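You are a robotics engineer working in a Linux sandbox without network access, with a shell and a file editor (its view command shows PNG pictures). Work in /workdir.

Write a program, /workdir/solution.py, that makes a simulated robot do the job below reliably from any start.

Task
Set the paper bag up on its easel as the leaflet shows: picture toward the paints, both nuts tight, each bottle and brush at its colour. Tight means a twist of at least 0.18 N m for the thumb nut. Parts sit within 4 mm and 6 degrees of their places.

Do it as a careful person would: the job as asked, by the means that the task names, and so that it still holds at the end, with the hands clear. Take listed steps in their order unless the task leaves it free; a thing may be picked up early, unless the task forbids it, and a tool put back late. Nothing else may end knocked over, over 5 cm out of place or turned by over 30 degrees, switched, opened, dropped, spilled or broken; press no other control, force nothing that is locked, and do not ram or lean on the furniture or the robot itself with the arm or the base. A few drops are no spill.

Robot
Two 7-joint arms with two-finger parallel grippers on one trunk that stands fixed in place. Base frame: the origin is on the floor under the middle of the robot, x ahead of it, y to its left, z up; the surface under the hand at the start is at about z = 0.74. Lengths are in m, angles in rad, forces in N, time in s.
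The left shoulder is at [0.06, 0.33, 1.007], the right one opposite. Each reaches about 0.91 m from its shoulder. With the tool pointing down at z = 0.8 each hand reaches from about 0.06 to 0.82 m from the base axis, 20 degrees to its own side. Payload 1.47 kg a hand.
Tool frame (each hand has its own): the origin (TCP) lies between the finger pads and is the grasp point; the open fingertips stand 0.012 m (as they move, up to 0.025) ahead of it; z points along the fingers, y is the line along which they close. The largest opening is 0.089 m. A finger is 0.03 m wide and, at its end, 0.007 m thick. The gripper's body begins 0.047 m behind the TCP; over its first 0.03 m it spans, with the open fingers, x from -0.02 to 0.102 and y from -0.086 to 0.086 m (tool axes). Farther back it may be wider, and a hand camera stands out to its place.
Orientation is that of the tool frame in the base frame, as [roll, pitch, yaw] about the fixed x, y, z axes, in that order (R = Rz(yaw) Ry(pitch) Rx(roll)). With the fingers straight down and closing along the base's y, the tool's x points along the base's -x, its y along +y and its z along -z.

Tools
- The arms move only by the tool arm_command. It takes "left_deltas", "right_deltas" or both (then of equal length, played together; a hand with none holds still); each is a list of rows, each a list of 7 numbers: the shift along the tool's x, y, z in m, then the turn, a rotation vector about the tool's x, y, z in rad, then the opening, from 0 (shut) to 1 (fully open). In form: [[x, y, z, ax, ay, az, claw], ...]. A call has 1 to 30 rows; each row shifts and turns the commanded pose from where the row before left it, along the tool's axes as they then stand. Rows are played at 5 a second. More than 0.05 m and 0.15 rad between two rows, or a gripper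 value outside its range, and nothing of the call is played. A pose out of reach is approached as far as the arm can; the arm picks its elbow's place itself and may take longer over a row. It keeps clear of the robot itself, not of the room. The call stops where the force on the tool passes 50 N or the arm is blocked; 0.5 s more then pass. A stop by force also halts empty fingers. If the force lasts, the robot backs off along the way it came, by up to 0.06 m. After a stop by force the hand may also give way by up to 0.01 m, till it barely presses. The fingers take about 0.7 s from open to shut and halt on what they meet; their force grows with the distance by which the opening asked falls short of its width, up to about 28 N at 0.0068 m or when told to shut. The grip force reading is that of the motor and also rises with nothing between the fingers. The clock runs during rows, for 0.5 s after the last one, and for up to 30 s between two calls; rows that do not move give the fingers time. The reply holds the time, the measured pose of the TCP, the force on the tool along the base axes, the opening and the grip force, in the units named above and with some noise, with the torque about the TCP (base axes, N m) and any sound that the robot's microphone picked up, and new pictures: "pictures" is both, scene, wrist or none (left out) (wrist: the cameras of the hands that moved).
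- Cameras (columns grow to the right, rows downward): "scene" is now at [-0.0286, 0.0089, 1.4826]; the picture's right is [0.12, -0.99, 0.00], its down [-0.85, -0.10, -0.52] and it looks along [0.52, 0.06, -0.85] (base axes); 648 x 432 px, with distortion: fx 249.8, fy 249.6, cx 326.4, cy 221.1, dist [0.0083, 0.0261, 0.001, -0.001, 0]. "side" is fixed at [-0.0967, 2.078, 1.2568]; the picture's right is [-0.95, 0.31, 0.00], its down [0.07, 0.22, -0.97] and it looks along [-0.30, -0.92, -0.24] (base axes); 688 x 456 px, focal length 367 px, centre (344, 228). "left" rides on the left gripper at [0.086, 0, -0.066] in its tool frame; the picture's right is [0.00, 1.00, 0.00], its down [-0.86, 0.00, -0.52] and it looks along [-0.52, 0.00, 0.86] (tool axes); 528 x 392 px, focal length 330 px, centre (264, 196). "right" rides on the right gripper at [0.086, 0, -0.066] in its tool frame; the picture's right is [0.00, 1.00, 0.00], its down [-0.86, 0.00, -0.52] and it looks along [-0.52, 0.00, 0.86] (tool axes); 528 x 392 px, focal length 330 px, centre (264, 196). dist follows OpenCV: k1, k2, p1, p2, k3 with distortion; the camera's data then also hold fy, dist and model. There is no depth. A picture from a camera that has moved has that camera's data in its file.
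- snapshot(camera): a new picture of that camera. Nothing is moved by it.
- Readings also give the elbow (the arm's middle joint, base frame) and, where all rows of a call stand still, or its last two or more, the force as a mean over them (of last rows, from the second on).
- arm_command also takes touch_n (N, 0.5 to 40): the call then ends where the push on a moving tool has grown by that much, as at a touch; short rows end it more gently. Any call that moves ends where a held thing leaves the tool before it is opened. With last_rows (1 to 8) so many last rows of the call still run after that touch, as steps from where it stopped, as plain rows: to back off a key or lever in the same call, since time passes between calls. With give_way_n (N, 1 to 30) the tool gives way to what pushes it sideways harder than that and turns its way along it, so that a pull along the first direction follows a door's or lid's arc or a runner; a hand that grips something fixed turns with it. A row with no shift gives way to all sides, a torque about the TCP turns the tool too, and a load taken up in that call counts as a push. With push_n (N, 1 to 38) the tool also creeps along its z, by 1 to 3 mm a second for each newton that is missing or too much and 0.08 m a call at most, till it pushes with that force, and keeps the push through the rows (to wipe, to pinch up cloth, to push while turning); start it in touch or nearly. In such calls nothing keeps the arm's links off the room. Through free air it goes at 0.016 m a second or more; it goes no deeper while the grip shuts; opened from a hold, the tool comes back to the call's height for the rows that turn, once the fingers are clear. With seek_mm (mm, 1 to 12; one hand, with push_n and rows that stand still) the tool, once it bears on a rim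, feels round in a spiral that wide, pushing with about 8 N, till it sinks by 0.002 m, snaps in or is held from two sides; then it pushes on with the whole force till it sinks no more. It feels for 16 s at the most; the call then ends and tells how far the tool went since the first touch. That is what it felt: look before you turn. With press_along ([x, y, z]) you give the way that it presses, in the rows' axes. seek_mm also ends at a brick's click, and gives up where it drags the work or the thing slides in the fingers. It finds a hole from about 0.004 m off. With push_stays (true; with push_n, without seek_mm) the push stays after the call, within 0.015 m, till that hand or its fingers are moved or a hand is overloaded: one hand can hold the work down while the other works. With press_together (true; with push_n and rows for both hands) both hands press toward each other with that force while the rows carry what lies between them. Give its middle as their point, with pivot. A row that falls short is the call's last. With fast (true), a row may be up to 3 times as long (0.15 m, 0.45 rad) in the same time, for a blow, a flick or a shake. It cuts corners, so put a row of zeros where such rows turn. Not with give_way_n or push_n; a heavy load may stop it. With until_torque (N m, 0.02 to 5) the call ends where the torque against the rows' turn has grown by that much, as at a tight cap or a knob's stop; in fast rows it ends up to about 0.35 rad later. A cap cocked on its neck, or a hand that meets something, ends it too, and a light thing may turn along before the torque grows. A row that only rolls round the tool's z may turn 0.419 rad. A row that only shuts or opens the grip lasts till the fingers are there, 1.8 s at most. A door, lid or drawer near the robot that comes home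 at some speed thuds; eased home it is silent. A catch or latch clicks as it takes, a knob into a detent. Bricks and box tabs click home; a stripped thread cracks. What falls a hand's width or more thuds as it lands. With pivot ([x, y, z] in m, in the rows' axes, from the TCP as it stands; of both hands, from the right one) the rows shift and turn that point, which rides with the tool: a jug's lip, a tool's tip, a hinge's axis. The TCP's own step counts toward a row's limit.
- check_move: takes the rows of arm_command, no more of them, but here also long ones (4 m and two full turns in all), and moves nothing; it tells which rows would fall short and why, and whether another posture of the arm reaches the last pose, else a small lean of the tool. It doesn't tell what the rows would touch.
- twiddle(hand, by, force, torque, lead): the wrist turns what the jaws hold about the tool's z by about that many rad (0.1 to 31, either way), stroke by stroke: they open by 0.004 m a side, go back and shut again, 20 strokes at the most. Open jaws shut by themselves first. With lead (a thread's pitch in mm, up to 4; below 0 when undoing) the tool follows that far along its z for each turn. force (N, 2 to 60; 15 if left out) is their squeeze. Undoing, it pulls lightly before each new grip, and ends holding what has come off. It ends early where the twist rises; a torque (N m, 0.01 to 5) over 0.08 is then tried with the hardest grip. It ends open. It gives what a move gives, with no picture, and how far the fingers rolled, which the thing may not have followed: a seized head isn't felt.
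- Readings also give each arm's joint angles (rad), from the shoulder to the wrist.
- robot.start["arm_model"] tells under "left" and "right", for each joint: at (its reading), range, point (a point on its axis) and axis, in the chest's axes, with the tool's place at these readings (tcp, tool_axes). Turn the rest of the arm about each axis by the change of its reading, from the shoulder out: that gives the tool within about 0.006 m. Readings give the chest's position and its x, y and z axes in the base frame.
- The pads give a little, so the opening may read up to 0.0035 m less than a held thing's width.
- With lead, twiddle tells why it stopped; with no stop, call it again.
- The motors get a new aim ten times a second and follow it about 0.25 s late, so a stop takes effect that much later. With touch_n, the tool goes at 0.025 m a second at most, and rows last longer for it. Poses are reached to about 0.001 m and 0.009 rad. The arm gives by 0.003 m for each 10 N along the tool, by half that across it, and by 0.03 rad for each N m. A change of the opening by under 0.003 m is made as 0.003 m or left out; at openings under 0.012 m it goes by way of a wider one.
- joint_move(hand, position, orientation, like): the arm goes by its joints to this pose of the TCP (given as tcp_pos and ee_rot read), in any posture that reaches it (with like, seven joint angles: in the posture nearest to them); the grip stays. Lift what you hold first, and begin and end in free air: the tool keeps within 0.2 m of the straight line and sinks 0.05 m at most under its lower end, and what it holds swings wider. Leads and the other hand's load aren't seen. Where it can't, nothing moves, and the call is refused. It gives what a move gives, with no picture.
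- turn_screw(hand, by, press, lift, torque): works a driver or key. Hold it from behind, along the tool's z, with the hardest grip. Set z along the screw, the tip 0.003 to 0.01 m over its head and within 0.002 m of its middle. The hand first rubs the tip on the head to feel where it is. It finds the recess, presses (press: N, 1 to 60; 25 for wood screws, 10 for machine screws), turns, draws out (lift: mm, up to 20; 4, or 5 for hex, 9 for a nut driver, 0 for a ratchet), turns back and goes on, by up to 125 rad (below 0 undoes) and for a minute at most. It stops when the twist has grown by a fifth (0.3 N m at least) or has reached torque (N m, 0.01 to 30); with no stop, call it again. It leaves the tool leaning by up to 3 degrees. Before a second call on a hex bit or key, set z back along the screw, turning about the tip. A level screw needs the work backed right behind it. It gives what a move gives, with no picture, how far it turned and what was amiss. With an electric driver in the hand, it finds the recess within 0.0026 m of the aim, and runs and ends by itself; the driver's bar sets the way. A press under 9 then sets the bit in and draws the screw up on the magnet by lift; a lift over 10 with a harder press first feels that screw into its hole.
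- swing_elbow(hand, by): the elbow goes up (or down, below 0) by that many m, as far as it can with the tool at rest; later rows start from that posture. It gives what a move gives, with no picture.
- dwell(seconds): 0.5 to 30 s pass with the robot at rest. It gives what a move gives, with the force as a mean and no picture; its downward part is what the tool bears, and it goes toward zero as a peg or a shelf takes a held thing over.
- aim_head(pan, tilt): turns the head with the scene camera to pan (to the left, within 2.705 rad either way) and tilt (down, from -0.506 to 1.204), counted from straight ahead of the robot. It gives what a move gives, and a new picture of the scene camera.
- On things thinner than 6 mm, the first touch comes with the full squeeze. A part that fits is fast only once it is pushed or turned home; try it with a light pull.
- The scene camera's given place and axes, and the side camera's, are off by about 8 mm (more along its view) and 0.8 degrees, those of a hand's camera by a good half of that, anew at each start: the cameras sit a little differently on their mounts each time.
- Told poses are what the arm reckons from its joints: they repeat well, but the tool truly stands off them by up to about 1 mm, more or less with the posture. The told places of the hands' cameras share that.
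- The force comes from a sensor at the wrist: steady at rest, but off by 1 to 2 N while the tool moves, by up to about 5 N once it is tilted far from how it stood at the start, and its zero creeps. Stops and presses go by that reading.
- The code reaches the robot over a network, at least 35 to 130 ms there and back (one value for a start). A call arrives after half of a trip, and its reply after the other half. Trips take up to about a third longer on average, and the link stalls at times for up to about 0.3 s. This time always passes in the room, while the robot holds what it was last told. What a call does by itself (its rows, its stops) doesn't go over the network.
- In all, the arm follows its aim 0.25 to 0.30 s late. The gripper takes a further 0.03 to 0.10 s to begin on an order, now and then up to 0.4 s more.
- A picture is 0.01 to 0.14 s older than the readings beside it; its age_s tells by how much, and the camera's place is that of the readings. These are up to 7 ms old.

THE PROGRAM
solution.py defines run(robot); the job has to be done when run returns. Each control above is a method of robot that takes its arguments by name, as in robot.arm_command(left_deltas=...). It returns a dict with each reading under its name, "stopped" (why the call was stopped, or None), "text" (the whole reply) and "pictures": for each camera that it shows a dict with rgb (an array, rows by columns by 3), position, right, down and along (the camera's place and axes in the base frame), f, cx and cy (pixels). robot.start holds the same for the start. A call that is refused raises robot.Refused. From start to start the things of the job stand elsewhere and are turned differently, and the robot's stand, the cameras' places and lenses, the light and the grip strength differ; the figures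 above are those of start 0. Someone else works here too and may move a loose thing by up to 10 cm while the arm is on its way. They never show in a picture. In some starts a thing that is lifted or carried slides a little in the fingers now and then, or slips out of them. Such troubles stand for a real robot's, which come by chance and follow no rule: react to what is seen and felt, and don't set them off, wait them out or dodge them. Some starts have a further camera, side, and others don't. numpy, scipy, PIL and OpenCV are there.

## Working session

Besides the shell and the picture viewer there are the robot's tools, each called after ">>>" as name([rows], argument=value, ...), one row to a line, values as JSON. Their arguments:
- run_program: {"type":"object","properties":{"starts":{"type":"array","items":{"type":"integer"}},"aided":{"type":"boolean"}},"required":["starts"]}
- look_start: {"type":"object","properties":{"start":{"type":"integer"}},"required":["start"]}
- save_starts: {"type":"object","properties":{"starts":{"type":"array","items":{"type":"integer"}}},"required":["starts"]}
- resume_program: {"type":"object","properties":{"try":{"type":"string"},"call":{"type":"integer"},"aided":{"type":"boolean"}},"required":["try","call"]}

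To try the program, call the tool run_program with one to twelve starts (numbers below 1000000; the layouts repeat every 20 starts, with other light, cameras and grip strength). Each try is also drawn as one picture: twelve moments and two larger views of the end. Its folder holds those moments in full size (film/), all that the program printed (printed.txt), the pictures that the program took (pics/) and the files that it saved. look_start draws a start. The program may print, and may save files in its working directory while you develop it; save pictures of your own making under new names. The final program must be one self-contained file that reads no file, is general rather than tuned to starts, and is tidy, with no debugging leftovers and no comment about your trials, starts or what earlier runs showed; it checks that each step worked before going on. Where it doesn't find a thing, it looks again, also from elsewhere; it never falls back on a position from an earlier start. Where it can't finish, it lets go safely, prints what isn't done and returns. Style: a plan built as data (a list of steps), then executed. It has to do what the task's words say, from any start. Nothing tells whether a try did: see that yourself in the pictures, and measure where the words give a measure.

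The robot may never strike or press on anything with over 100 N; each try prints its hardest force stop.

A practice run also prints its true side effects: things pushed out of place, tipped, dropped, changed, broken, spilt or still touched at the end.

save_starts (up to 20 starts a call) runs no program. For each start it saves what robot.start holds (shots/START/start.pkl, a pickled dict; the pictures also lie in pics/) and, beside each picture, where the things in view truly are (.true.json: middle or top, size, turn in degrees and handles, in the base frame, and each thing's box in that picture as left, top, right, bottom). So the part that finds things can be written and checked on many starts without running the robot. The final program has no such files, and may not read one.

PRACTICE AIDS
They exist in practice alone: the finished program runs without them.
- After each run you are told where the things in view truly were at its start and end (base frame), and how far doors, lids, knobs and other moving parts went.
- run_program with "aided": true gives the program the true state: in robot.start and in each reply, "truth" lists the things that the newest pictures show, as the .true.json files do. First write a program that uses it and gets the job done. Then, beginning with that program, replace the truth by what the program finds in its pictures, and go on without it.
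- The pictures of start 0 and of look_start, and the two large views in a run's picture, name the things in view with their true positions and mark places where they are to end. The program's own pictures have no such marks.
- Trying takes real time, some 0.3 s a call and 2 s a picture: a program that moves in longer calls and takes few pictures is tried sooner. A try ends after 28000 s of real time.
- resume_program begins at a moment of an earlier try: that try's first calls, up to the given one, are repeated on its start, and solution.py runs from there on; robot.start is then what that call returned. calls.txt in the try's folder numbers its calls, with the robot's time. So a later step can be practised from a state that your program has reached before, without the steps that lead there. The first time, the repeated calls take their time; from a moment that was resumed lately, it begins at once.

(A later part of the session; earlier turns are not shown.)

```bash
cd /workdir && cat src/f_job.py | head -520
```

```text
# ------------------------------------------------------------ doing the job

NUT_PITCH, NUT_TORQUE = 1.0, 0.28
FEEL = sorted(((i + j % 2 / 2, j * 0.87) for i in range(-3, 4) for j in range(-3, 4)), key=norm)[:13]


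class Job(Scene):
    """The steps that the plan is made of."""

    def posts(self, part):
        """The uprights that guide this part to its place."""
        if part.kind not in (bag(), bar(), nut()):
            return []
        return [self.parts[f'{side} upright'] for side, sign in (('left', 1), ('right', -1)) if sign * part.place[1, 3] >= 0]

    def seat(self, part):
        """Where the part belongs on the easel as that now stands."""
        pose = self.base.pose @ part.place
        tops = np.array([carry(post.pose, (0, 0, POST_HEIGHT + 10))[0] for post in self.posts(part)])
        if len(tops):
            across = tops[0] - tops[-1] if len(tops) == 2 else pose[:3, 1]
            pose = shift(*tops.mean(0)[:2], pose[2, 3]) @ turn(Z, np.degrees(np.arctan2(-across[0], across[1])))
        return pose

    def seats(self, part):
        return [SimpleNamespace(pose=lambda yaw=yaw: self.seat(part) @ turn(Z, yaw), depth=part.depth, clear=part.clear,
                                final=True, cost=0) for yaw in part.kind.yaws]

    def spare_places(self, part):
        """Where the part can be put down to be taken anew: in a free rack, in the open, or the bag backwards in the easel."""
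        def place(pose, depth, cost, clear=None):
            return SimpleNamespace(pose=lambda: pose, depth=depth, clear=clear or depth + 15, final=False, cost=cost)

        others = [thing for thing in self.things(part) if thing is not self.board]
        racks = [self.board.pose @ rack for rack in part.racks if part.kind is bag() or not part.jammed]
        places = [place(rack @ turn(Z, yaw), RACK_TOP - RACK_FLOOR, 0) for rack, yaw in product(racks, (0, 180))
                  if all(norm((other.pose - rack)[:3, 3]) > 20 for other in others)]
        if part.kind is bag() and not part.jammed:
            places.append(place(self.seat(part) @ turn(Z, 180), part.depth, 1, part.clear))
        spots = np.array([self.board.pose @ shift(x, y) for x in (-130, -105) for y in range(-280, 281, 70)])
        rims, planes = part.shape.rims[::3], planes_of(others)
        for yaw, rest in product(ALL_ROUND, part.kind.spares):
            poses = spots @ turn(Z, yaw) @ rest @ shift(*-part.shape.middle)
            points = carry(poses, rims)
            points[..., 2] += self.board.pose[2, 3] - points[..., 2].min(1, keepdims=True)
            room = np.minimum(clearance(points, np.zeros(len(rims)), planes), carry(inv(self.board.pose), points)[..., 0].min(1) + 200)
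            room *= norm(untwist(inv(part.pose) @ poses), axis=1) > 50
            best = np.argmax(room.clip(0, 35) - norm(spots[:, :2, 3] - self.base.pose[:2, 3], axis=1) / 100)
            if room[best] > 8:
                cost = (angle_between(rest[:3, 2], Z) / 42) ** 2 + 6 * (part.kind is bag())
                places.append(place(raised(self.resting(part, poses[best][None])[0], 4), 0, cost))
        return places

    def lift_for(self, part):
        """How far the part has to go straight up to be free."""
        if norm(part.pose[:2, 3] - (self.base.pose @ part.place)[:2, 3]) < 8:
            return max(part.clear + (self.base.pose @ part.place)[2, 3] - part.pose[2, 3], 15) + part.slide
        return 30 + part.slide

    @staticmethod
    def standoff(part, hold):
        """How far behind its grip the hand has to be for the fingers to be off the part."""
        return float(np.clip(38 - carry(hold, part.shape.corners)[:, 2].min(), 55, 85))

    def room_cost(self, part, tools, openings):
        """A cost for how close the hand comes to other things; infinite where it might touch them.

        Some more room is asked for ahead of a grip than once the part is held, as a grip never sits quite as planned.
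        """
        spare = 0 if isinstance(part.parent, Arm) else 1.2
        floor = planes_of([self.table, self.board])
        others = planes_of([thing for thing in [*self.things(part), *self.keep_out] if thing is not self.board])
        least = np.min([hand_clearance(tools, opening, others) for opening in openings], 0)
        low = np.min([hand_clearance(tools, opening, floor) for opening in openings], 0)
        return np.where((least > spare + 0.3) & (low > spare), 6 / np.maximum(least, 1), np.inf)

    def placing_strain(self, arm, part, holds, place):
        """The cost of bringing the part to a place with each of these holds (its poses in the tool's frame)."""
        tools = place.pose() @ inv(holds)
        cost = np.maximum(arm.strain(tools), arm.strain(raised(tools, place.clear + part.slide)))
        foot = carry(inv(LENS) @ holds, (0, 0, 0))[:, 0]
        sidelong = angle_between(foot, rotate(inv(LENS) @ holds, -Z))
        return cost + place.cost + 1.5 * ((abs(foot[:, 1]) > 0.53 * foot[:, 2]) | (sidelong < 9))

    def placing_room(self, part, hold, width, place):
        tool = place.pose() @ inv(hold)
        way = [raised(tool, height) for height in np.linspace(0, place.clear, 4)]
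        away = min((self.room_cost(part, between(tool, back, 20, 9), [width + 7]).max()
                    for back in self.retreats(part, tool, hold)))
        return max(self.room_cost(part, np.array(way), [width]).max(), self.room_cost(part, tool[None], [width + 7])[0], away)

    def retreats(self, part, tool, hold):
        back = self.standoff(part, hold)
        return [tool @ shift(z=-back), raised(tool, back)]

    def approach(self, arm, part, grip, tool):
        """The cost of the best way in to a grip, and the pose that it starts from, in the grip's frame."""
        opening = grip.width + 2 * grip.play
        best, there = (np.inf, None), self.room_cost(part, tool[None], [opening, grip.width])[0]
        for extra, back in enumerate(self.retreats(part, tool, inv(grip.tool)) if there < np.inf else []):
            way = between(tool, back, 15, 9)
            if hand_clearance(inv(tool @ inv(grip.tool)) @ way, opening, part.shape.planes).min() > 1:
                cost = max(there, self.room_cost(part, way, [opening]).max()) + arm.strain(back) / 4 + extra
                best = min(best, (cost, inv(tool) @ back), key=lambda each: each[0])
        return best

    def choose_grip(self, part, places):
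        """The part's pose, the arm, the grip and the way in that best serve to take it to one of the places."""
        grips = [grip for grip in part.kind.grips if part.pose[2, 2] < 0.8 or not grip.lying]
        holds = inv([grip.tool for grip in grips])
        starts = [part.pose]
        if part.kind.flips and part.pose[2, 2] < 0.4:
            starts.append(part.pose @ shift(*part.shape.middle) @ turn(Y, 180) @ shift(*-part.shape.middle))
        if part.kind.round and part.pose[2, 2] < -0.95:
            starts = [part.pose @ turn(Z, yaw) for yaw in range(0, 180, 30)]
        options = []
        for start, arm in product(starts, self.arms):
            tools = start @ inv(holds)
            rolls = arm.posture(tools).roll
            taking = np.maximum(arm.strain(tools), arm.strain(raised(tools, self.lift_for(part))))
            taking += [grip.cost for grip in grips] + abs(rolls - arm.roll) / 400 + 0.15 * arm.parked
            for tried in (tool for by, tool in part.failed_grips if by is arm):
                taking += 4 * ramp(norm(untwist(inv(tried) @ tools), axis=1), 70, 20)
            low = hand_clearance(tools, 30, planes_of([self.table, self.board]), step=9)
            some = np.flatnonzero((taking < 25) & (low > np.where(angle_between(tools[:, :3, 2], -Z) < 72, -5, 40)))
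            for place in places if len(some) else []:
                costs = taking[some] + self.placing_strain(arm, part, holds[some], place)
                costs += abs(rolls[some] - arm.posture(place.pose() @ inv(holds[some])).roll) / 400
                options += [(cost, k, start, arm, place, tools[k]) for cost, k in zip(costs, some) if cost < 35]
        ways_in, feasible = {}, []
        for cost, k, start, arm, place, tool in sorted(options, key=lambda option: option[0]):
            if feasible and cost + 0.3 > min(feasible)[0] or len(feasible) > 40:
                break
            key = k, id(start), arm
            ways_in[key] = ways_in.get(key) or self.approach(arm, part, grips[k], tool)
            cost += ways_in[key][0]
            if cost < np.inf:
                cost += self.placing_room(part, holds[k], grips[k].width, place)
            if cost < np.inf:
                feasible.append((cost, len(feasible), start, arm, grips[k], ways_in[key][1]))
        return min(feasible, default=())[2:]

    def choose_place(self, arm, part, places):
        """The best of the places for the part as it is held now."""
        costs = [self.placing_strain(arm, part, part.local[None], place)[0]
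                 + abs(arm.posture(place.pose() @ inv(part.local)).roll - arm.roll) / 400 for place in places]
        costs = [cost if cost == np.inf else cost + self.placing_room(part, part.local, arm.opening + 1, place)
                 for cost, place in zip(costs, places)]
        return places[np.argmin(costs)] if min(costs, default=np.inf) < np.inf else None

    def pick(self, part, pose, arm, grip, back):
        """Takes the part from this pose, after a last look at it."""
        part.put(pose)
        self.park(self.other(arm))
        arm.jaws = grip.width + 2 * grip.play
        planned = part.pose @ grip.tool
        part.failed_grips.append((arm, planned))
        self.move(arm, planned @ back)
        view = self.photo(arm)
        if not self.resight(part, view):
            part.lose()
            part.mistaken.append(part.last_seen)
            raise Trouble(f'the {part.name} is not where it was')
        tool, lift = view.told @ arm.mount.local @ inv(view.camera) @ part.pose @ grip.tool, self.lift_for(part)
        if norm(untwist(inv(planned) @ tool)) > 6:
            part.failed_grips.pop()
            raise Trouble(f'the {part.name} has shifted')
        way = unit(back[:3, 3])
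        arm.glide(tool @ back, 5)
        if arm.glide(tool @ shift(*6 * way), 5, touch_n=5) or arm.glide(tool, 1.5, touch_n=3):
            short = norm(arm.pose[:3, 3] - tool[:3, 3])
            arm.glide(arm.pose @ (shift(*2 * way) if short < 3 else back), 10)
            if short >= 3:
                raise Trouble(f'the fingers met something on the way to the {part.name}')
        if grip.feel:
            arm.glide(tool @ shift(z=grip.feel), 1.2, touch_n=2)
        off = untwist(inv(arm.pose) @ tool)
        arm.grip(0)
        if not -4 < arm.opening - grip.width < 2.5:
            arm.grip(grip.width + 2 * grip.play)
            arm.glide(arm.pose @ back)
            raise Trouble(f'the fingers missed the {part.name}')
        arm.held, arm.grasp = part, arm.opening
        part.parent, part.seated, part.failed_grips, part.mistaken = arm, False, [], []
        part.local = part.hold = twist(off * [1, 0, 1, 0, 1, 0]) @ inv(grip.tool)
        arm.rise(lift, 8)

    def shoves(self, part):
        """Yields the arm, the hand's first pose and the shift for ways to slide the part toward the open."""
        rims = carry(part.pose, part.shape.rims[::3])
        floor, lengthwise = rims[:, 2].min(), part.pose[:3, part.kind.size.argmax()]
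        walls = planes_of(thing for thing in [*self.things(part), *self.keep_out]
                          if carry(thing.pose, thing.shape.corners)[:, 2].max() > floor + 4)
        hands = LOOKS[LOOKS[:, 2, 2] < -0.8] @ shift(z=-fingertip(0))
        hands[:, 2, 3] += max(floor + 2.5, part.middle[2] - 6) - carry(hands, hand(0).shape.corners)[..., 2].min(1)
        for length, angle, slant, arm in product((50, 90, 140), ALL_ROUND, (0, 30, -30), self.arms):
            inward = rotate(turn(Z, angle), unit(lengthwise * [1, 1, 0] + 1e-3 * X))
            push = shift(*length * rotate(turn(Z, slant), inward))
            swept = np.linspace(rims, carry(push, rims), 11)
            room = clearance(swept, np.zeros(len(rims)), walls)
            inland = carry(inv(self.board.pose), swept)[..., 0].min(1) + 170
            if room.min() < min(room[0], 3) - 1.5 or room[-1] < 8 or inland[-1] < min(inland[0], 0):
                continue
            behind = 219 - 200 * min(entry(part.planes, part.middle - 200 * inward, part.middle[None])[0], 1)
            tools = shift(*(part.middle - behind * inward)[:2]) @ hands
            ways = np.array([raised(tools, 60), raised(tools, 25), *np.linspace(tools, push @ tools, 5)])
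            costs = arm.strain(ways).max(0)
            for poses in ways[[2, 6, 4, 0, 1, 3, 5]]:
                some = np.flatnonzero(costs < 12)
                costs[some] += self.room_cost(part, poses[some], [0]) / 3
            if costs.min() < 12:
                yield arm, tools[costs.argmin()], push

    def shove(self, part):
        """Slides a part that cannot be gripped with the shut fingers, if there is a way to make it fit for a grip."""
        pose = part.pose
        for arm, tool, push in self.shoves(part):
            part.put(self.resting(part, (push @ pose)[None])[0])
            freed = self.choose_grip(part, self.spare_places(part))
            part.put(pose)
            if freed:
                self.park(self.other(arm))
                arm.jaws = 0
                self.move(arm, raised(tool, 60))
                if not arm.glide(tool, 4, touch_n=3):
                    arm.glide(push @ tool, 4, touch_n=5)
                return self.back_off(arm, [raised(arm.aim, 60), arm.aim @ shift(z=-60)])

    def steer(self, arm, pose, pace, **until):
        """Moves the held part straight to this pose."""
        return arm.glide(pose @ inv(arm.held.local), pace, arm.held.local[:3, 3], **until)

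    def watch(self, arm, place):
        """Brings the other hand to where it sees the held part's lower end from the side."""
        part, helper = arm.held, self.other(arm)
        target = raised(place.pose(), place.depth + 12)[:3, 3]
        between_fingers = part.kind is nut()
        side = unit(np.cross(arm.pose[:3, 1], Z) if between_fingers else arm.pose[:3, 1] * [1, 1, 0])
        side *= np.sign(side @ (target - helper.shoulder) + 300 * side[0])
        seated = Body(hand(round(arm.opening) + 7).shape, place.pose() @ inv(part.local))
        with suppress(NoWay):
            self.look(helper, target, 210, side - (0.45 if between_fingers else 0.7) * Z, past=self.things(part),
                      planes=np.concatenate([self.obstacles(helper), seated.planes]))

    def measure_held(self, arm):
        """Measures how the part sits in the fingers and to the easel.  Returns how far its lower end was off."""
        part = arm.held
        down = rotate(inv(arm.pose), -Z)
        frame = arm.pose @ shift(z=10) @ turn(Y, np.degrees(np.arctan2(down[0], down[2])))
        views = [self.photo(each) for each in self.arms if not each.parked]
        before, part.local = part.local, part.hold
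        self.gauge(part, views, frame, (1, 0.7, 1, 0.3, 0.6, 0.3), (3, 0.4, 9, 0.2, 3.5, 0.2))
        if norm((part.local - part.hold)[:3, 3]) > 2.5:
            part.hold = part.local
        return norm((part.local - before)[:3, 3])

    def line_up(self, arm, place):
        """Brings the held part over its place, with the other hand watching."""
        part = arm.held
        for _ in range(4):
            self.move(arm, raised(place.pose(), place.clear + part.slide) @ inv(part.local))
            if place.depth and self.other(arm).parked:
                self.watch(arm, place)
            if self.measure_held(arm) < 4:
                return
            if self.choose_place(arm, part, [place]) is None:
                raise Trouble(f'the {part.name} has slid too far in the fingers')

    def lower_into(self, arm, place):
        """Brings the held part to its place, feels it in, and lets go."""
        part, mouth = arm.held, place.depth
        self.line_up(arm, place)

        def height():
            return part.pose[2, 3] - place.pose()[2, 3]

        def hover(above, aside, pace):
            if self.steer(arm, shift(*aside, above) @ place.pose(), pace, touch_n=3):
                arm.rise(5, 3)

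        def sink():
            for level, pace, force in ((mouth - 4, 1.2, 3), (3, 4, 5), (-7, 1.2, 3)):
                if height() > level + 0.5 and arm.rise(level - height(), pace, touch_n=force):
                    return

        hover(place.clear, (0, 0), 4)
        misses = 0
        for attempt in range(len(FEEL)):
            hover(mouth + 5, FEEL[misses], 3)
            if attempt % 2 == 0 and self.measure_held(arm) > 1.5:
                misses = 0
                hover(mouth + 5, FEEL[misses], 2)
            hover(mouth + 2.5, FEEL[misses], 1.5)
            sink()
            for _ in range(3):
                if not 2.5 < height() < mouth - 3:
                    break
                push = 0.5 * unit(arm.force * [1, 1, 0])
                arm.rise(2, 2)
                self.measure_held(arm)
                arm.play([shift(*push) @ arm.aim])
                sink()
            if 0 < mouth < 10 and height() < 2.5:
                self.measure_held(arm)
            if height() < max(2.5, 0.4 * mouth):
                return self.let_go(arm, place.final)
            arm.rise(max(mouth - height(), 0) + 4, 4)
            misses += 1
        arm.rise(place.clear + part.slide - height(), 10)
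        part.jammed = True
        raise Trouble(f'the {part.name} does not go in')

    def let_go(self, arm, on_easel):
        """Opens the fingers and draws the hand off the part."""
        part, hold = arm.held, arm.held.local
        arm.rise(0.8, 2)
        arm.held = None
        part.put(part.pose, self.base if on_easel else None)
        arm.grip(arm.opening + 9)
        self.back_off(arm, self.retreats(part, arm.aim, hold))

    def sits_at(self, part, pose):
        """Whether the part, as it is known, is at this pose."""
        turned = min(abs(heading(inv(pose @ turn(Z, yaw)) @ part.pose)) for yaw in part.kind.yaws)
        return (norm(part.middle - carry(pose, part.shape.middle)[0]) < 3.2 and angle_between(part.pose[:3, 2], Z) < 4.5
                and (part.kind.round or turned < 4.5))

    def shows_at(self, part, pose, views):
        """Whether the pictures show the part at this pose on the easel."""
        part.put(min((pose @ turn(Z, yaw) for yaw in part.kind.yaws), key=lambda each: abs(heading(inv(each) @ part.pose))), self.base)
        shown = self.gauge(part, views, part.pose, (0.6, 0.6, 0.6, 0.4, 0.4, 1.2), (1.5, 1.5, 7, 1.5, 1.5, 2))
        return shown and self.sits_at(part, pose)

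    def confirm(self, arm, part, pose):
        """Checks by sight that the part sits at this pose: from where the hands are, or else from the front."""
        if self.shows_at(part, pose, [self.photo(each) for each in self.arms if not each.parked]):
            return True
        self.park(self.other(arm))
        target, views = carry(pose, part.shape.middle)[0], []
        for aside in (0.6, -0.6):
            with suppress(NoWay):
                views.append(self.look(arm, target, 240, rotate(self.base.pose, X + aside * Y - 0.8 * Z), past=self.things(part)))
        return bool(views) and self.shows_at(part, pose, views)

    def install(self, name):
        """Brings a part to its place, by way of a spare place if it cannot be held suitably at once."""
        part = self.parts[name]
        if not part.seated:
            self.empty_hands(but=part)
        for _ in range(5):
            if part.local is None:
                self.find(part)
            if part.parent is None and self.sits_at(part, self.seat(part)):
                part.put(part.pose, self.base)
                part.seated = True
            if part.seated:
                return
            if not isinstance(part.parent, Arm):
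                first, second = (self.seats(part), self.spare_places(part))[::1 if len(part.failed_grips) < 3 else -1]
                choice = self.choose_grip(part, first) or self.choose_grip(part, second)
                if not choice:
                    if part.pose[2, 2] < 0.8 or part.kind.size[2] < 20:
                        self.shove(part)
                    part.lose()
                    raise Trouble(f'the {name} cannot be gripped where it is')
                self.pick(part, *choice)
            arm = part.parent
            place = not part.jammed and self.choose_place(arm, part, self.seats(part))
            place = place or self.choose_place(arm, part, self.spare_places(part))
            if not place:
                raise Trouble(f'the {name} cannot be set down as it is held')
            self.lower_into(arm, place)
            part.seated = place.final and self.confirm(arm, part, self.seat(part))
            if not part.seated:
                part.lose()
        if not part.seated:
            raise Trouble(f'the {name} is not in its place')

    def choose_stroke(self, part):
        """The arm and the row of poses with which the nut is best turned clockwise."""
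        foot = self.seat(part)[:3, 3] - NUT_RISE * Z
        options = []
        for arm, pitch in product(self.arms, (0, 10, -10, 18, -18, 26, -26)):
            slant, aside = np.radians(abs(pitch)), -pitch / 4.5
            depth = (4.5 - (15 - abs(aside)) * np.sin(slant)) / np.cos(slant)
            grip = turn(Y, -pitch) @ DOWN @ shift(aside, 0, depth - fingertip(27))
            tools = np.array([shift(*foot + 7 * Z) @ turn(Z, -yaw) @ grip for yaw in range(0, 720, 15)])
            costs = arm.strain(tools) + self.room_cost(part, tools, [27, 37])
            smooth = abs(np.diff(arm.posture(tools).roll)) < 60
            for first, steps in product(range(24), (12, 8, 6, 4)):
                if smooth[first:first + steps].all():
                    cost = (costs[first:first + steps + 1].max() + arm.strain(raised(tools[first], 22)) / 4 + 12 / steps
                            + abs(pitch) / 10 + 0.3 * arm.parked)
                    options.append((cost, arm, tools[first], 15 * steps))
        cost, arm, start, sweep = min(options, key=lambda option: option[0])
        if cost == np.inf:
            raise Trouble(f'the {part.name} cannot be turned')
        return arm, start, sweep

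    def tighten(self, name):
        """Screws a nut down stroke by stroke, until the wrist feels the twist that is asked for."""
        part = self.parts[name]
        if part.tight:
            return
        self.install(name)
        arm, start, sweep = self.choose_stroke(part)
        self.park(self.other(arm))
        arm.jaws = 42
        self.move(arm, raised(start, 22))
        view = self.photo(arm)
        self.gauge(part, [view], shift(*part.middle), (0.6, 0.6, 1, 0.3, 0.3, 0.3))
        told = view.told @ arm.mount.local @ inv(view.camera)
        axis = carry(told, part.middle)[0] * [1, 1, 0]
        start = shift(*axis - self.seat(part)[:3, 3] * [1, 1, 0]) @ start

        def stroke(angles):
            return [shift(*axis - NUT_PITCH * angle / 360 * Z) @ turn(Z, -angle) @ shift(*-axis) @ start for angle in angles]

        arm.glide(start, 3, touch_n=4)
        turned, firm = 0, False
        try:
            while not part.tight:
                if turned > 360 * (NUT_RISE / NUT_PITCH + 3):
                    raise Trouble(f'the {name} does not get tight')
                arm.play(stroke([0]))
                arm.grip(0)
                if not 22 < arm.opening < 30:
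                    raise Trouble(f'the fingers missed the {name}')
                before = arm.pose
                angles = np.arange(1.5, 45.1, 1.5) if firm else np.arange(7.5, sweep + 1, 7.5)
                stopped = arm.play(stroke(angles), until_torque=NUT_TORQUE if firm else 0.16)
                went = -heading(arm.pose @ inv(before)) % 360 if stopped else angles[-1]
                went = 0 if went > angles[-1] + 20 else went
                turned += went
                part.tight, firm = firm and stopped, stopped
                arm.jaws = 37
                if not part.tight:
                    arm.play([arm.aim] * 2 + stroke([*np.linspace(went, 0, int(went / 20) + 2)[1:], 0, 0]), fast=True)
                    arm.forget_drift(0.9)
        finally:
            arm.grip(40)
            self.back_off(arm, [raised(arm.aim, 40), arm.aim @ shift(z=-40)])
        down = raised(self.seat(part), -NUT_RISE)
        part.put(down, self.base)
        if not self.confirm(arm, part, down):
            part.tight = False
            raise Trouble(f'the {name} is not down on the bar')

    def inspect(self):
        """Looks the easel over from the front.  A bottle or brush that does not show has to be looked for anew."""
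        self.park(self.left)
        target = carry(self.base.pose, (0, 0, 120))[0]
        views = [self.look(self.right, target, 330, rotate(self.base.pose, X + aside * Y - 0.7 * Z)) for aside in (0.5, -0.1)]
        for part in self.parts.values():
            pose = raised(self.base.pose @ part.place, -NUT_RISE * part.tight)
            if part.seated and not self.shows_at(part, pose, views):
                print(f'The {part.name} does not show at its place.')
                if part.place[0, 3] == WELL_X:
                    part.lose()

    def recover(self):
        """After a trouble: gets both hands free of whatever they touch."""
        for arm in self.arms:
            if arm.dropped:
                arm.dropped = False
                arm.grip(50)
                self.back_off(arm, [raised(arm.aim, 70), arm.aim @ shift(z=-70)])
            if not arm.parked and self.board.local is not None:
                self.get_clear(arm)

    def empty_hands(self, but=None):
        """Puts down what is still held: at a spare place, or else right where it is."""
        for arm in self.arms:
            part = arm.held
            if part and part is not but:
                place = self.choose_place(arm, part, self.spare_places(part))
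                with suppress(Trouble):
                    if place:
                        self.lower_into(arm, place)
                if arm.held:
                    arm.rise(self.board.pose[2, 3] - 15 - carry(part.pose, part.shape.corners)[:, 2].min(), 4, touch_n=4)
                    self.let_go(arm, False)
                part.lose()

    def finish(self):
        """Takes both hands clear, with nothing in them."""
        self.empty_hands()
        for arm in self.arms:
            self.park(arm)


# ------------------------------------------------------------------ the plan

def step(title, action, *arguments, after=None):
    return SimpleNamespace(title=title, action=action, arguments=arguments, after=after)


SURVEY = [
    step('find the easel', Job.find_easel),
    step('survey the left side', Job.survey, 'left', after='find the easel'),
    step('survey the right side', Job.survey, 'right', after='survey the left side'),
    step('find the parts', Job.take_stock, after='survey the right side'),
]
LEAFLET = [
    step('stand the right upright', Job.install, 'right upright', after='find the parts'),
    step('stand the left upright', Job.install, 'left upright', after='stand the right upright'),
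    step('slide the bag in', Job.install, 'bag', after='stand the left upright'),
    step('lay the bar on', Job.install, 'bar', after='slide the bag in'),
    step('screw on the left nut', Job.tighten, 'left nut', after='lay the bar on'),
    step('screw on the right nut', Job.tighten, 'right nut', after='lay the bar on'),
    step('stand the red bottle', Job.install, 'red bottle', after='find the parts'),
    step('stand the green bottle', Job.install, 'green bottle', after='find the parts'),
    step('stand the black brush', Job.install, 'black brush', after='find the parts'),
    step('stand the blue brush', Job.install, 'blue brush', after='find the parts'),
]
# The leaflet's steps are gone through a second time; those that are done return at once.
PLAN = [*SURVEY, *LEAFLET, step('look the easel over', Job.inspect, after='find the parts'), *LEAFLET,
        step('take the hands clear', Job.finish)]
ATTEMPTS = 5
```

```bash
cd /workdir && sed -n 520,540p src/f_job.py && cat src/e_see.py
```

```text
def run(robot):
    job, done = Job(robot), {None}
    for each in PLAN:
        done.discard(each.title)
        for _ in range(ATTEMPTS if each.after in done else 0):
            try:
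                job.recover()
                each.action(job, *each.arguments)
            except (Trouble, robot.Refused) as trouble:
                print(f'Trying to {each.title}: {trouble}')
            else:
                done.add(each.title)
                break
    undone = dict.fromkeys(each.title for each in PLAN if each.title not in done)
    print('Not done: ' + ', '.join(undone) + '.' if undone else 'The easel is set up.')
# ------------------------------------------------------ finding the things

VIEW_PLAY = (0.7, 0.7, 0.7, 0.07, 0.07, 0.07)
MOUNT_PLAY = (4, 4, 7, 0.5, 0.5, 0.5)
LOOKS = np.array([turn(Z, way) @ turn(Y, -tilt) @ DOWN @ turn(Z, roll)
                  for tilt in (0, 18, 36, 54, 72) for way in ALL_ROUND[:12 if tilt else 1] for roll in ALL_ROUND])


class Scene:
    """What is known of the table, and the means to find out more."""

    def __init__(self, robot):
        self.robot = robot
        self.left, self.right = self.arms = Arm(robot, 'left'), Arm(robot, 'right')
        self.head_mount = Body(None, EYE)
        self.parts = kit()
        self.base, self.board = Body(BASE), Body(BOARD)
        self.racks, self.table = Body(RACKS, EYE, self.board), Body(TABLE, EYE, self.board)
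        self.keep_out = [Body(shape, EYE, self.board) for shape in [UNSURVEYED, *KEEP_OUT]]
        self.views = {}

    def other(self, arm):
        return self.left if arm is self.right else self.right

    def things(self, but=None):
        """All bodies that are known and can be seen."""
        found = [part for part in self.parts.values() if part.local is not None and part is not but]
        return [self.base, self.racks, self.board, *found]

    def obstacles(self, arm):
        if self.board.local is None:
            return planes_of([Body(UNKNOWN_ROOM, EYE), *self.other(arm).bodies()])
        lost = [Body(Shape([box(span(size + 40), span(size + 40), (0, size + 40), drawn=False)]),
                     shift(*part.last_seen[:2], self.board.pose[2, 3]))
                for part in self.parts.values() if part.local is None and part.last_seen is not None for size in [part.kind.size[2]]]
        return planes_of([*self.things(arm.held), *lost, self.table, *self.keep_out, *self.other(arm).bodies()])

    def photo(self, arm=None):
        """A new picture from an arm's camera, or from the head."""
        camera = arm.side if arm else 'scene'
        picture = self.robot.snapshot(camera=camera)['pictures'][camera]
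        blinds = [body for each in self.arms for body in each.bodies()[:1 if each is arm else 2]]
        return View(picture, arm.mount if arm else self.head_mount, blinds)

    def park(self, arm):
        """Takes the arm out of the way, and the other one first if that hems it in."""
        try:
            self.stand_aside(arm)
        except NoWay:
            self.stand_aside(self.other(arm))
            self.stand_aside(arm)

    def stand_aside(self, arm):
        if not arm.parked:
            poses = np.array([shift(x, arm.sign * y, 1120) @ turn(Z, yaw) @ DOWN
                              for x, y in ((330, 410), (330, 470), (300, 540)) for yaw in ALL_ROUND])
            self.go_to_best(arm, poses, abs(arm.posture(poses).roll - arm.roll) / 60 - abs(poses[:, 1, 3]) / 100)
            if not arm.held and arm.jaws < WIDE_OPEN:
                arm.grip(WIDE_OPEN)
            arm.parked = True

    def move(self, arm, goal):
        """Takes the arm to goal, and the other one out of its way if need be.  A load is kept low and off the table's edge."""
        def risk(tools):
            x, y, height = carry(inv(self.board.pose) @ tools @ arm.held.local, arm.held.shape.middle)[:, 0].T
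            return (height + 40) @ (1 + 3 * ramp(x, -40, -200) + ramp(x, 100, 200) + ramp(abs(y), 350, 500))

        other = self.other(arm)
        if arm.clearance(goal[None], planes_of(other.bodies()))[0] < 15:
            self.park(other)
        try:
            arm.travel(goal, self.obstacles(arm), arm.held and risk)
        except NoWay:
            if other.parked:
                raise
            self.park(other)
            arm.travel(goal, self.obstacles(arm), arm.held and risk)

    def back_off(self, arm, goals):
        """Goes straight toward that one of the goals to which the way is clearest."""
        planes = self.obstacles(arm)
        ways = [between(arm.aim, goal, 10, 5) for goal in goals]
        least = min(4, arm.posture(arm.aim).slack)
        ways = [way[:np.argmin(np.r_[arm.posture(way).slack > least, False])] for way in ways]
        arm.play(max(filter(len, ways), key=lambda way: np.minimum(arm.clearance(way, planes), 3).mean() + len(way) / 8, default=[]))

    def get_clear(self, arm):
        """Draws the hand off whatever it touches, and out of the space in which a lost part may stand."""
        room = arm.clearance(arm.pose[None], self.obstacles(arm))[0]
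        if room < 5:
            length = 40 - min(room, 0)
            away = shift(*40 * unit(arm.pose[:3, 3] - self.other(arm).pose[:3, 3])) @ arm.aim
            self.back_off(arm, [raised(arm.aim, length), arm.aim @ shift(z=-length), away])

    def go_to_best(self, arm, poses, costs, planes=None, accept=lambda pose: True):
        """Goes to the cheapest of the poses that is clear and can be reached."""
        planes = self.obstacles(arm) if planes is None else planes
        costs = costs + arm.strain(poses)
        order = np.argsort(costs)[:min(1200, np.isfinite(costs).sum())]
        fit = (pose for pose in poses[order] if accept(pose) and arm.clearance(pose[None], planes)[0] > 22)
        for pose in islice(fit, 5):
            with suppress(NoWay):
                return arm.travel(pose, planes)
        raise NoWay(f'the {arm.side} hand finds no place to go to')

    def look(self, arm, target, distance, along, yaw=None, planes=None, past=()):
        """A picture of target from about that distance and along about that direction, past the given things."""
        aims = np.array([shift(*-reach * unit(np.array([aside, 0, 1]))) for reach in (distance, 1.25 * distance)
                         for aside in (0, 0.3, -0.3)])
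        cameras = (shift(*target) @ LOOKS @ LENS @ shift(*-inv(LENS)[:3, :3] @ LENS[:3, 3]))[:, None] @ aims
        off_middle = np.tile([0, 0.5, 0.5, 0.7, 1.2, 1.2], len(LOOKS))
        cameras = cameras.reshape(-1, 4, 4)
        tools = cameras @ inv(LENS)
        costs = (off_middle + (angle_between(target - cameras[:, :3, 3], along) / 18) ** 2
                 + norm(tools[:, :3, 3] - arm.pose[:3, 3], axis=1) / 400)
        if yaw is None:
            costs += abs(arm.posture(tools).roll - arm.roll) / 120
        else:
            costs += (angle_between(tools[:, :3, 1], rotate(turn(Z, yaw), Y)) / 30) ** 2
        blinds = planes_of([*self.other(arm).bodies(), *past]) - [0, 0, 0, 10]
        blinds = blinds[gaps(blinds, target[None])[0] > 0]
        self.go_to_best(arm, tools, costs, planes, lambda tool: entry(blinds, (tool @ LENS)[:3, 3], target[None])[0] > 1)
        return self.photo(arm)

    def look_over(self, arm, spot, distance, yaw, slant):
        """A picture of a spot on the board with the hand turned by yaw and the sight slanting from the upright."""
        yaw = arm.sign * yaw + heading(self.board.pose)
        along = rotate(turn(Z, yaw) @ turn(Y, -slant), -Z)
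        return self.look(arm, carry(self.board.pose, (*spot, BASE_TOP))[0], distance, along, yaw)

    def find_easel(self):
        """Finds the base roughly from the head, or else from the hands."""
        def glances():
            yield self.photo()
            for arm in self.arms:
                self.park(arm)
            for pan, tilt in ((0, 0.95), (0.3, 0.8), (-0.3, 0.8)):
                self.robot.aim_head(pan=pan, tilt=tilt)
                yield self.photo()
            for arm in self.arms:
                yield self.look(arm, np.array([560, arm.sign * 80, TABLE_HEIGHT]), 450, X - 2 * Z)
                self.park(arm)
        for view in glances():
            fit, pose = spot_base(view)
            if fit > 0.7:
                self.base.put(pose)
                self.board.put(pose)
                return
        raise Trouble('the base is nowhere to be seen')

    def survey(self, side):
        """Learns from several views of the base how this hand's camera sits, then looks over its half of the board."""
        arm = getattr(self, side)
        self.park(self.other(arm))
        first, views = not self.views, []
        for yaw, slant in ((0, 38), (90, 12), (180, 0), (270, 32)):
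            view = self.look_over(arm, (0, 0), 270, yaw, slant)
            if first and not views:
                fit, pose = spot_base(view)
                if fit > 0.65 or norm(untwist(inv(pose) @ self.base.pose)) < 40:
                    self.base.put(pose)
                    self.board.put(pose)
            seen, _ = climb(BASE, self.base.pose, self.base.pose, (6, 6, 5, 0.5, 0.5, 0.8), [(view, view.depth([]))], 12)
            view.local = inv(view.camera) @ self.base.pose @ inv(seen) @ view.camera
            views.append(view)
        spread = (10, 10, 0.3, 0.05, 0.05, 2) if first else (0.5, 0.5, 0.2, 0.02, 0.02, 0.1)
        adjust(views, [self.base], {self.base: (self.base.pose, spread)},
               loose={arm.mount: MOUNT_PLAY, **dict.fromkeys(views, VIEW_PLAY)})
        if agreement(self.base, views, [self.base])[0] < 0.5:
            raise Trouble(f'the {side} camera does not make out the base')
        self.base.put(levelled(self.base.pose))
        if first:
            self.board.put(self.base.pose)
        views += [self.look_over(arm, (-60, arm.sign * 290), 340, yaw, slant) for yaw, slant in ((270, 5), (90, 25), (20, 38))]
        self.views[side] = views

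    def take_stock(self):
        """Finds the board and every part in the survey's pictures."""
        views = [view for side in self.views.values() for view in side]
        sights = [(view, view.depth([self.base])) for view in views]
        for spread in (3, 40):
            pose, _ = climb(RACKS, self.board.pose, self.board.pose, (spread, spread, 0, 0, 0, spread / 6), sights)
            self.board.put(pose)
            adjust(views, [self.board, self.racks], {self.board: (pose, (2, 2, 0.01, 0.01, 0.01, 0.3))}, [self.base])
            if agreement(self.racks, views, self.things())[0] > 0.35:
                break
        missing = [part for part in sorted(self.parts.values(), key=lambda part: not part.racks) if not self.search(part, views)]
        for part in missing:
            with suppress(Trouble):
                self.find(part)
        self.keep_out = [body for body in self.keep_out if body.shape is not UNSURVEYED]
        self.views.clear()

    def headroom(self, points, but):
        """How far each point is above what is under it."""
        share = entry(planes_of([self.table, *self.things(but)]), self.board.pose[:3, 3] + 1e7 * Z, points.reshape(-1, 3))
        return ((np.minimum(share, 1.0001) - 1) * 1e7).reshape(points.shape[:-1])

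    def resting(self, part, poses):
        """The poses, raised or lowered until the part rests on what is under it."""
        room = self.headroom(carry(poses, part.shape.rims[::len(part.shape.rims) // 60 + 1]), part).min(1)
        return twist(room[:, None] * [0, 0, -1, 0, 0, 0]) @ poses

    def likely_spots(self, part, sights):
        """The places on the table at which the pictures agree best on the part's colour."""
        ground = carry(self.board.pose, np.mgrid[-232:190:6, -640:465:6, :1].reshape(3, -1).T)
        ground[:, 2] -= self.headroom(ground, part)
        points = np.vstack([ground + height * Z for height in (5, 13, 24, 40, 60)])
        votes = np.zeros(len(points))
        for view, depth in sights:
            local = carry(inv(view.camera), points)
            pixels = view.pixels(local)
            cells = view.index(pixels)
            shown = cv2.blur(view.colours[part.kind.colour] / 100, (5, 5))
            votes += shown[cells] * (view.inside(pixels) & (local[:, 2] < depth[cells]) & (local[:, 2] > 30))
        for twin in self.things(part):
            if twin.shape is part.shape:
                votes[gaps(twin.planes, points).min(-1) < 8] = 0
        for _ in range(4):
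            spot = points[votes.argmax()]
            if votes.max() > 0.3:
                yield spot
            votes[norm((points - spot)[:, :2], axis=1) < 30] = 0

    @staticmethod
    def nearest(sights, points):
        """The few sights that show these points best."""
        def size(sight):
            view, depth = sight
            local = carry(inv(view.camera), points)
            pixels = view.pixels(local)
            shown = view.inside(pixels) & (local[:, 2] > 30) & (local[:, 2] < depth[view.index(pixels)] + 4)
            return (shown / norm(local, axis=1)).sum()
        return sorted(filter(size, sights), key=size)[-4:]

    def in_work_area(self, points):
        return gaps(Body(WORK_AREA, self.board.pose).planes, points).min(-1) < 0

    def seeds(self, part, sights):
        """Yields batches of poses to try: resting where the part's colour shows, and along straight edges."""
        def turned(count, rests):
            return twist(RANDOM.uniform(0, 360, (count, 1)) * [0, 0, 0, 0, 0, 1]) @ RANDOM.choice(rests, count)

        def placed(turns, points, spot):
            turns[:, :3, 3] = spot - rotate(turns, points[:, None])[:, 0]
            return turns

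        for spot, rest in product(self.likely_spots(part, sights), part.kind.rests) if part.kind is not upright() else []:
            yield self.resting(part, placed(turned(600, [rest]), RANDOM.choice(part.shape.rims, (600, 2)).mean(1), spot))
        if part.kind.size.max() > 120:
            ends, support = lines_in_space(sights)
            support *= self.in_work_area(ends).all(1)
            for _ in range(12):
                if support.max(initial=0) > 0:
                    a, b = ends[support.argmax()]
                    way, turns, edges = unit(b - a), turned(8000, part.kind.rests), RANDOM.choice(part.shape.edges, 8000)
                    along = unit(rotate(turns, edges[:, None, 3:6])[:, 0])
                    along *= np.sign(along @ way + 1e-9)[:, None]
                    near = np.argsort(-along @ way + RANDOM.uniform(0, 0.2, 8000))[:1000]
                    swing = unit(np.cross(along, way)) * angle_between(along, way)[:, None]
                    yield placed((twist(np.c_[0 * swing, swing]) @ turns)[near], edges[near, :3], (a + b) / 2)
                    support *= (norm(np.cross(ends - a, way), axis=-1) > 10).any(1)

    def guesses(self, part, sights):
        """Yields lists of poses in which the part fits the pictures much alike, the best list first."""
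        size = part.kind.size
        spread = np.r_[3 + size / 15, 700 / np.maximum(np.roll(size, 1), np.roll(size, 2)).clip(50, None)]
        slides = twist(np.linspace(-0.5, 0.5, 41)[:, None] * np.r_[size * (size == size.max()), 0, 0, 0])

        def best_of(poses):
            scores = np.concatenate([match(part.shape, some, sights, rough=True) for some in np.array_split(poses, 4)])
            scores -= 1e5 * ~self.in_work_area(carry(poses, part.shape.middle)[:, 0])
            return poses[scores.argmax()], scores.max()

        def polished(pose):
            return climb(part.shape, pose, pose @ shift(*part.shape.middle), spread,
                         self.nearest(sights, carry(pose, part.shape.rims)) or sights, 10)

        starts = sorted(map(best_of, self.seeds(part, sights)), key=lambda guess: -guess[1])[:6]
        for pose, score in sorted((polished(pose) for pose, _ in starts), key=lambda guess: -guess[1])[:3]:
            rivals = [(pose, score), *(polished(best_of(pose @ alike @ slides)[0]) for alike in (EYE, *part.kind.lookalikes))]
            yield [pose for pose, score in rivals if score > size.max() / 2]

    def shows(self, part, poses, spread, sights, pivot, likely=lambda part: True):
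        """Fits the part near each of these poses, and keeps it at the likely one that the pictures show best, if any."""
        sights = self.nearest(sights, np.vstack([carry(pose, part.shape.rims) for pose in poses])) if poses else []
        views, fits = [view for view, _ in sights], []
        for pose in poses if views else []:
            part.put(pose)
            adjust(views, [part], {part: (shift(*carry(pose, pivot)[0]), spread)}, self.things())
            share, length = agreement(part, views, self.things())
            (balance,), (area,) = painted(part.shape, part.pose[None], sights)
            evidence = (share - 0.5) * length + COLOUR_WEIGHT * balance
            if share > 0.55 and length > 80 and balance > -0.6 * area - 50 and evidence > part.kind.size.max() / 3 and likely(part):
                fits.append((evidence, part.pose))
        part.put(max(fits, key=lambda fit: fit[0], default=(0, None))[1])
        return bool(fits)

    def may_lie(self, part):
        """Whether the part, as it is known, rests on something, is not its twin, and has not been missed there before."""
        others = self.things(part)
        gap = gaps(planes_of([self.table, *others]), carry(part.pose, part.shape.outline)).min()
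        twin = any(other.shape is part.shape and norm(other.middle - part.middle) < 13 for other in others)
        return abs(gap) < 6 and not twin and sum(norm(part.middle - spot) < 8 for spot in part.mistaken) < 2

    def homes(self, part):
        """The poses in which a rack or the easel would hold the part."""
        seat = self.base.pose @ part.place
        nearby = part.last_seen is not None and norm((part.last_seen - seat[:3, 3])[:2]) < 60
        return [self.board.pose @ rack for rack in part.racks] + [seat] * bool(nearby)

    def at_home(self, part):
        return any(norm(untwist(inv(home) @ part.pose)) < 8 for home in self.homes(part))

    def search(self, part, views):
        """Looks for the part in these pictures: in the racks and on the easel first, then anywhere and lying anyhow."""
        others = self.things(part)
        sights = [(view.without(others), view.depth(others)) for view in views]
        part.put(None)
        for home in self.homes(part):
            middle = carry(home, part.shape.middle)[0]
            taken = any(other.shape is not BOARD and norm(other.middle - middle) < 20 for other in others)
            rivals = [home @ alike for alike in (EYE, *part.kind.lookalikes) if alike[2, 2] > 0]
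            if part.last_seen is not None and not taken:
                rivals = [climb(part.shape, pose, pose, (0.7, 0.7, 0.3, 2, 2, 1), sights)[0] for pose in rivals]
            if not taken and self.shows(part, rivals, (1, 1, 0.3, 1, 1, 1.5), sights, (0, 0, 0)):
                return True
        for rivals in self.guesses(part, sights) if sights else []:
            if self.shows(part, rivals, (3, 3, 3, 6, 6, 6), sights, part.shape.middle, self.may_lie):
                self.square_up(part)
                room = self.headroom(carry(part.pose, part.shape.outline), part).min()
                self.lay_down(part, raised(part.pose, -room * (abs(room) < 2)))
                return True
        return False

    @staticmethod
    def lay_down(part, pose):
        """Takes the part to be at this pose; a round one with its x axis as far down as may be."""
        axis = pose[:3, 2]
        slant = turn(Z, np.degrees(np.arctan2(axis[1], axis[0]))) @ turn(Y, angle_between(axis, Z))
        part.put(shift(*pose[:3, 3]) @ slant if part.kind.round else pose)

    def square_up(self, part):
        """Takes a part that stands all but level as level, and one that has no top as right side up."""
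        middle = part.shape.middle
        if part.kind.flips and part.pose[2, 2] < -0.45:
            part.put(part.pose @ shift(*middle) @ turn(Y, 180) @ shift(*-middle))
        level = levelled(part.pose @ shift(*middle)) @ shift(*-middle)
        if norm(carry(level, part.shape.corners) - carry(part.pose, part.shape.corners), axis=1).max() < 1.8:
            part.put(level, part.parent)

    def look_twice(self, point, distance, aside):
        """Pictures of a point from above and from both sides, with the nearer hand."""
        arm, views = min(self.arms, key=lambda arm: norm(arm.shoulder - point) + 1000 * bool(arm.held)), []
        self.park(self.other(arm))
        for along in (0.15 * X - Z + 0.4 * aside, 0.15 * X - Z - 0.4 * aside):
            with suppress(NoWay):
                views.append(self.look(arm, point, distance, along))
        return views

    def find(self, part):
        """Looks about for a part until it is found: where it was last seen, and then all over the table."""
        spots = [(x, y) for y in (0, -280, 280, -500) for x in (-100, 100)]
        if part.last_seen is not None:
            here = carry(inv(self.board.pose), part.last_seen)[0, :2]
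            spots = [here] + sorted(spots, key=lambda spot: norm(spot - here))
        views, distance = [], 310 + part.kind.size[2] / 2
        for arm in self.arms:
            self.get_clear(arm)
        for spot in spots:
            aside = rotate(turn(Z, RANDOM.uniform(40, 140)), X)
            views += self.look_twice(carry(self.board.pose, (*spot, 20))[0], distance, aside)
            self.follow_base(views[-2:])
            if self.search(part, views[-6:]) and part.kind.lookalikes and not self.at_home(part):
                views += self.look_twice(part.middle, distance - 80, rotate(turn(Z, 90), aside))
                self.search(part, views[-4:])
            if part.local is not None:
                return
        part.mistaken = []
        raise Trouble(f'the {part.name} is nowhere to be seen')

    def follow_base(self, views):
        """Finds the base anew if the pictures do not show it where it was.  Returns whether it has moved."""
        known, (share, length) = self.base.local, agreement(self.base, views, self.things())
        if share > 0.5 or length < 300:
            return False
        sights = [(view, view.depth([self.racks, *(arm.held for arm in self.arms if arm.held)])) for view in views]
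        for start in chain([known], (pose for fit, pose in map(spot_base, views) if fit > 0.4)):
            start = raised(start, known[2, 3] - start[2, 3])
            self.base.put(climb(BASE, start, start, (6, 6, 0, 0, 0, 1.5), sights, 12)[0])
            if agreement(self.base, views, self.things())[0] > max(share + 0.15, 0.45):
                return True
        self.base.put(known)
        return False

    def gauge(self, part, views, frame, spread, wide=None):
        """Fits the part and the easel together, so that the cameras' errors drop out.

        spread tells how far the part may be off along frame's axes.  A pose as far off as wide
        is taken instead if the pictures clearly show it.  Returns whether the part shows.
        """
        posts = [each for each in self.parts.values() if each.seated and each is not part and each.kind in (upright(), bar())]
        things, loose = self.things(), dict.fromkeys(views, VIEW_PLAY)
        known = {body: body.local for body in (self.base, *posts, part)}

        def fit(pose=None):
            for body, local in known.items():
                body.local = local
            if pose is not None:
                part.put(pose, part.parent)
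            free = {self.base: (self.base.pose, (0.7, 0.7, 0.1, 0.01, 0.01, 0.2)),
                    **{each: (each.pose, (0.25, 0.25, 0.1, 0.2, 0.2, 0.3)) for each in posts}, part: (frame, spread)}
            adjust(views, list(known), free, things, loose)
            return part.pose

        def rating(pose, rival):
            part.put(pose, part.parent)
            return agreement(part, views, things, rival)

        def evidence(pose):
            share, length = rating(pose, pose @ shift(z=5))
            return (share - 0.4) * length

        best = fit()
        if self.follow_base(views):
            known[self.base] = self.base.local
            best = fit()
        sights = [(view, view.depth(self.things(part))) for view in views]
        if wide is not None:
            far, _ = climb(part.shape, best, frame, wide, sights, 12)
            far = fit(max((far @ shift(z=z) for z in np.arange(-3 * wide[2], 3 * wide[2], 1.2)), key=evidence))
            (share, length), (rival_share, _) = rating(far, best), rating(best, far)
            best = far if length > 40 and share > max(rival_share + 0.15, 0.5) else fit()
        share, length = rating(best, None)
        (balance,), (area,) = painted(part.shape, best[None], sights)
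        return share + 0.25 * balance / (area + 300) > 0.55 and length > 40

    def resight(self, part, view):
        """Whether the part still shows where it was known to be; if so, its pose is refined."""
        before, parent = part.pose, part.parent
        if self.gauge(part, [view], shift(*part.middle), (0.8, 0.8, 0.3, 0.3, 0.3, 0.6), (4, 4, 0.3, 1.2, 1.2, 3)):
            self.square_up(part)
            return True
        part.put(before, parent)
        return False
```

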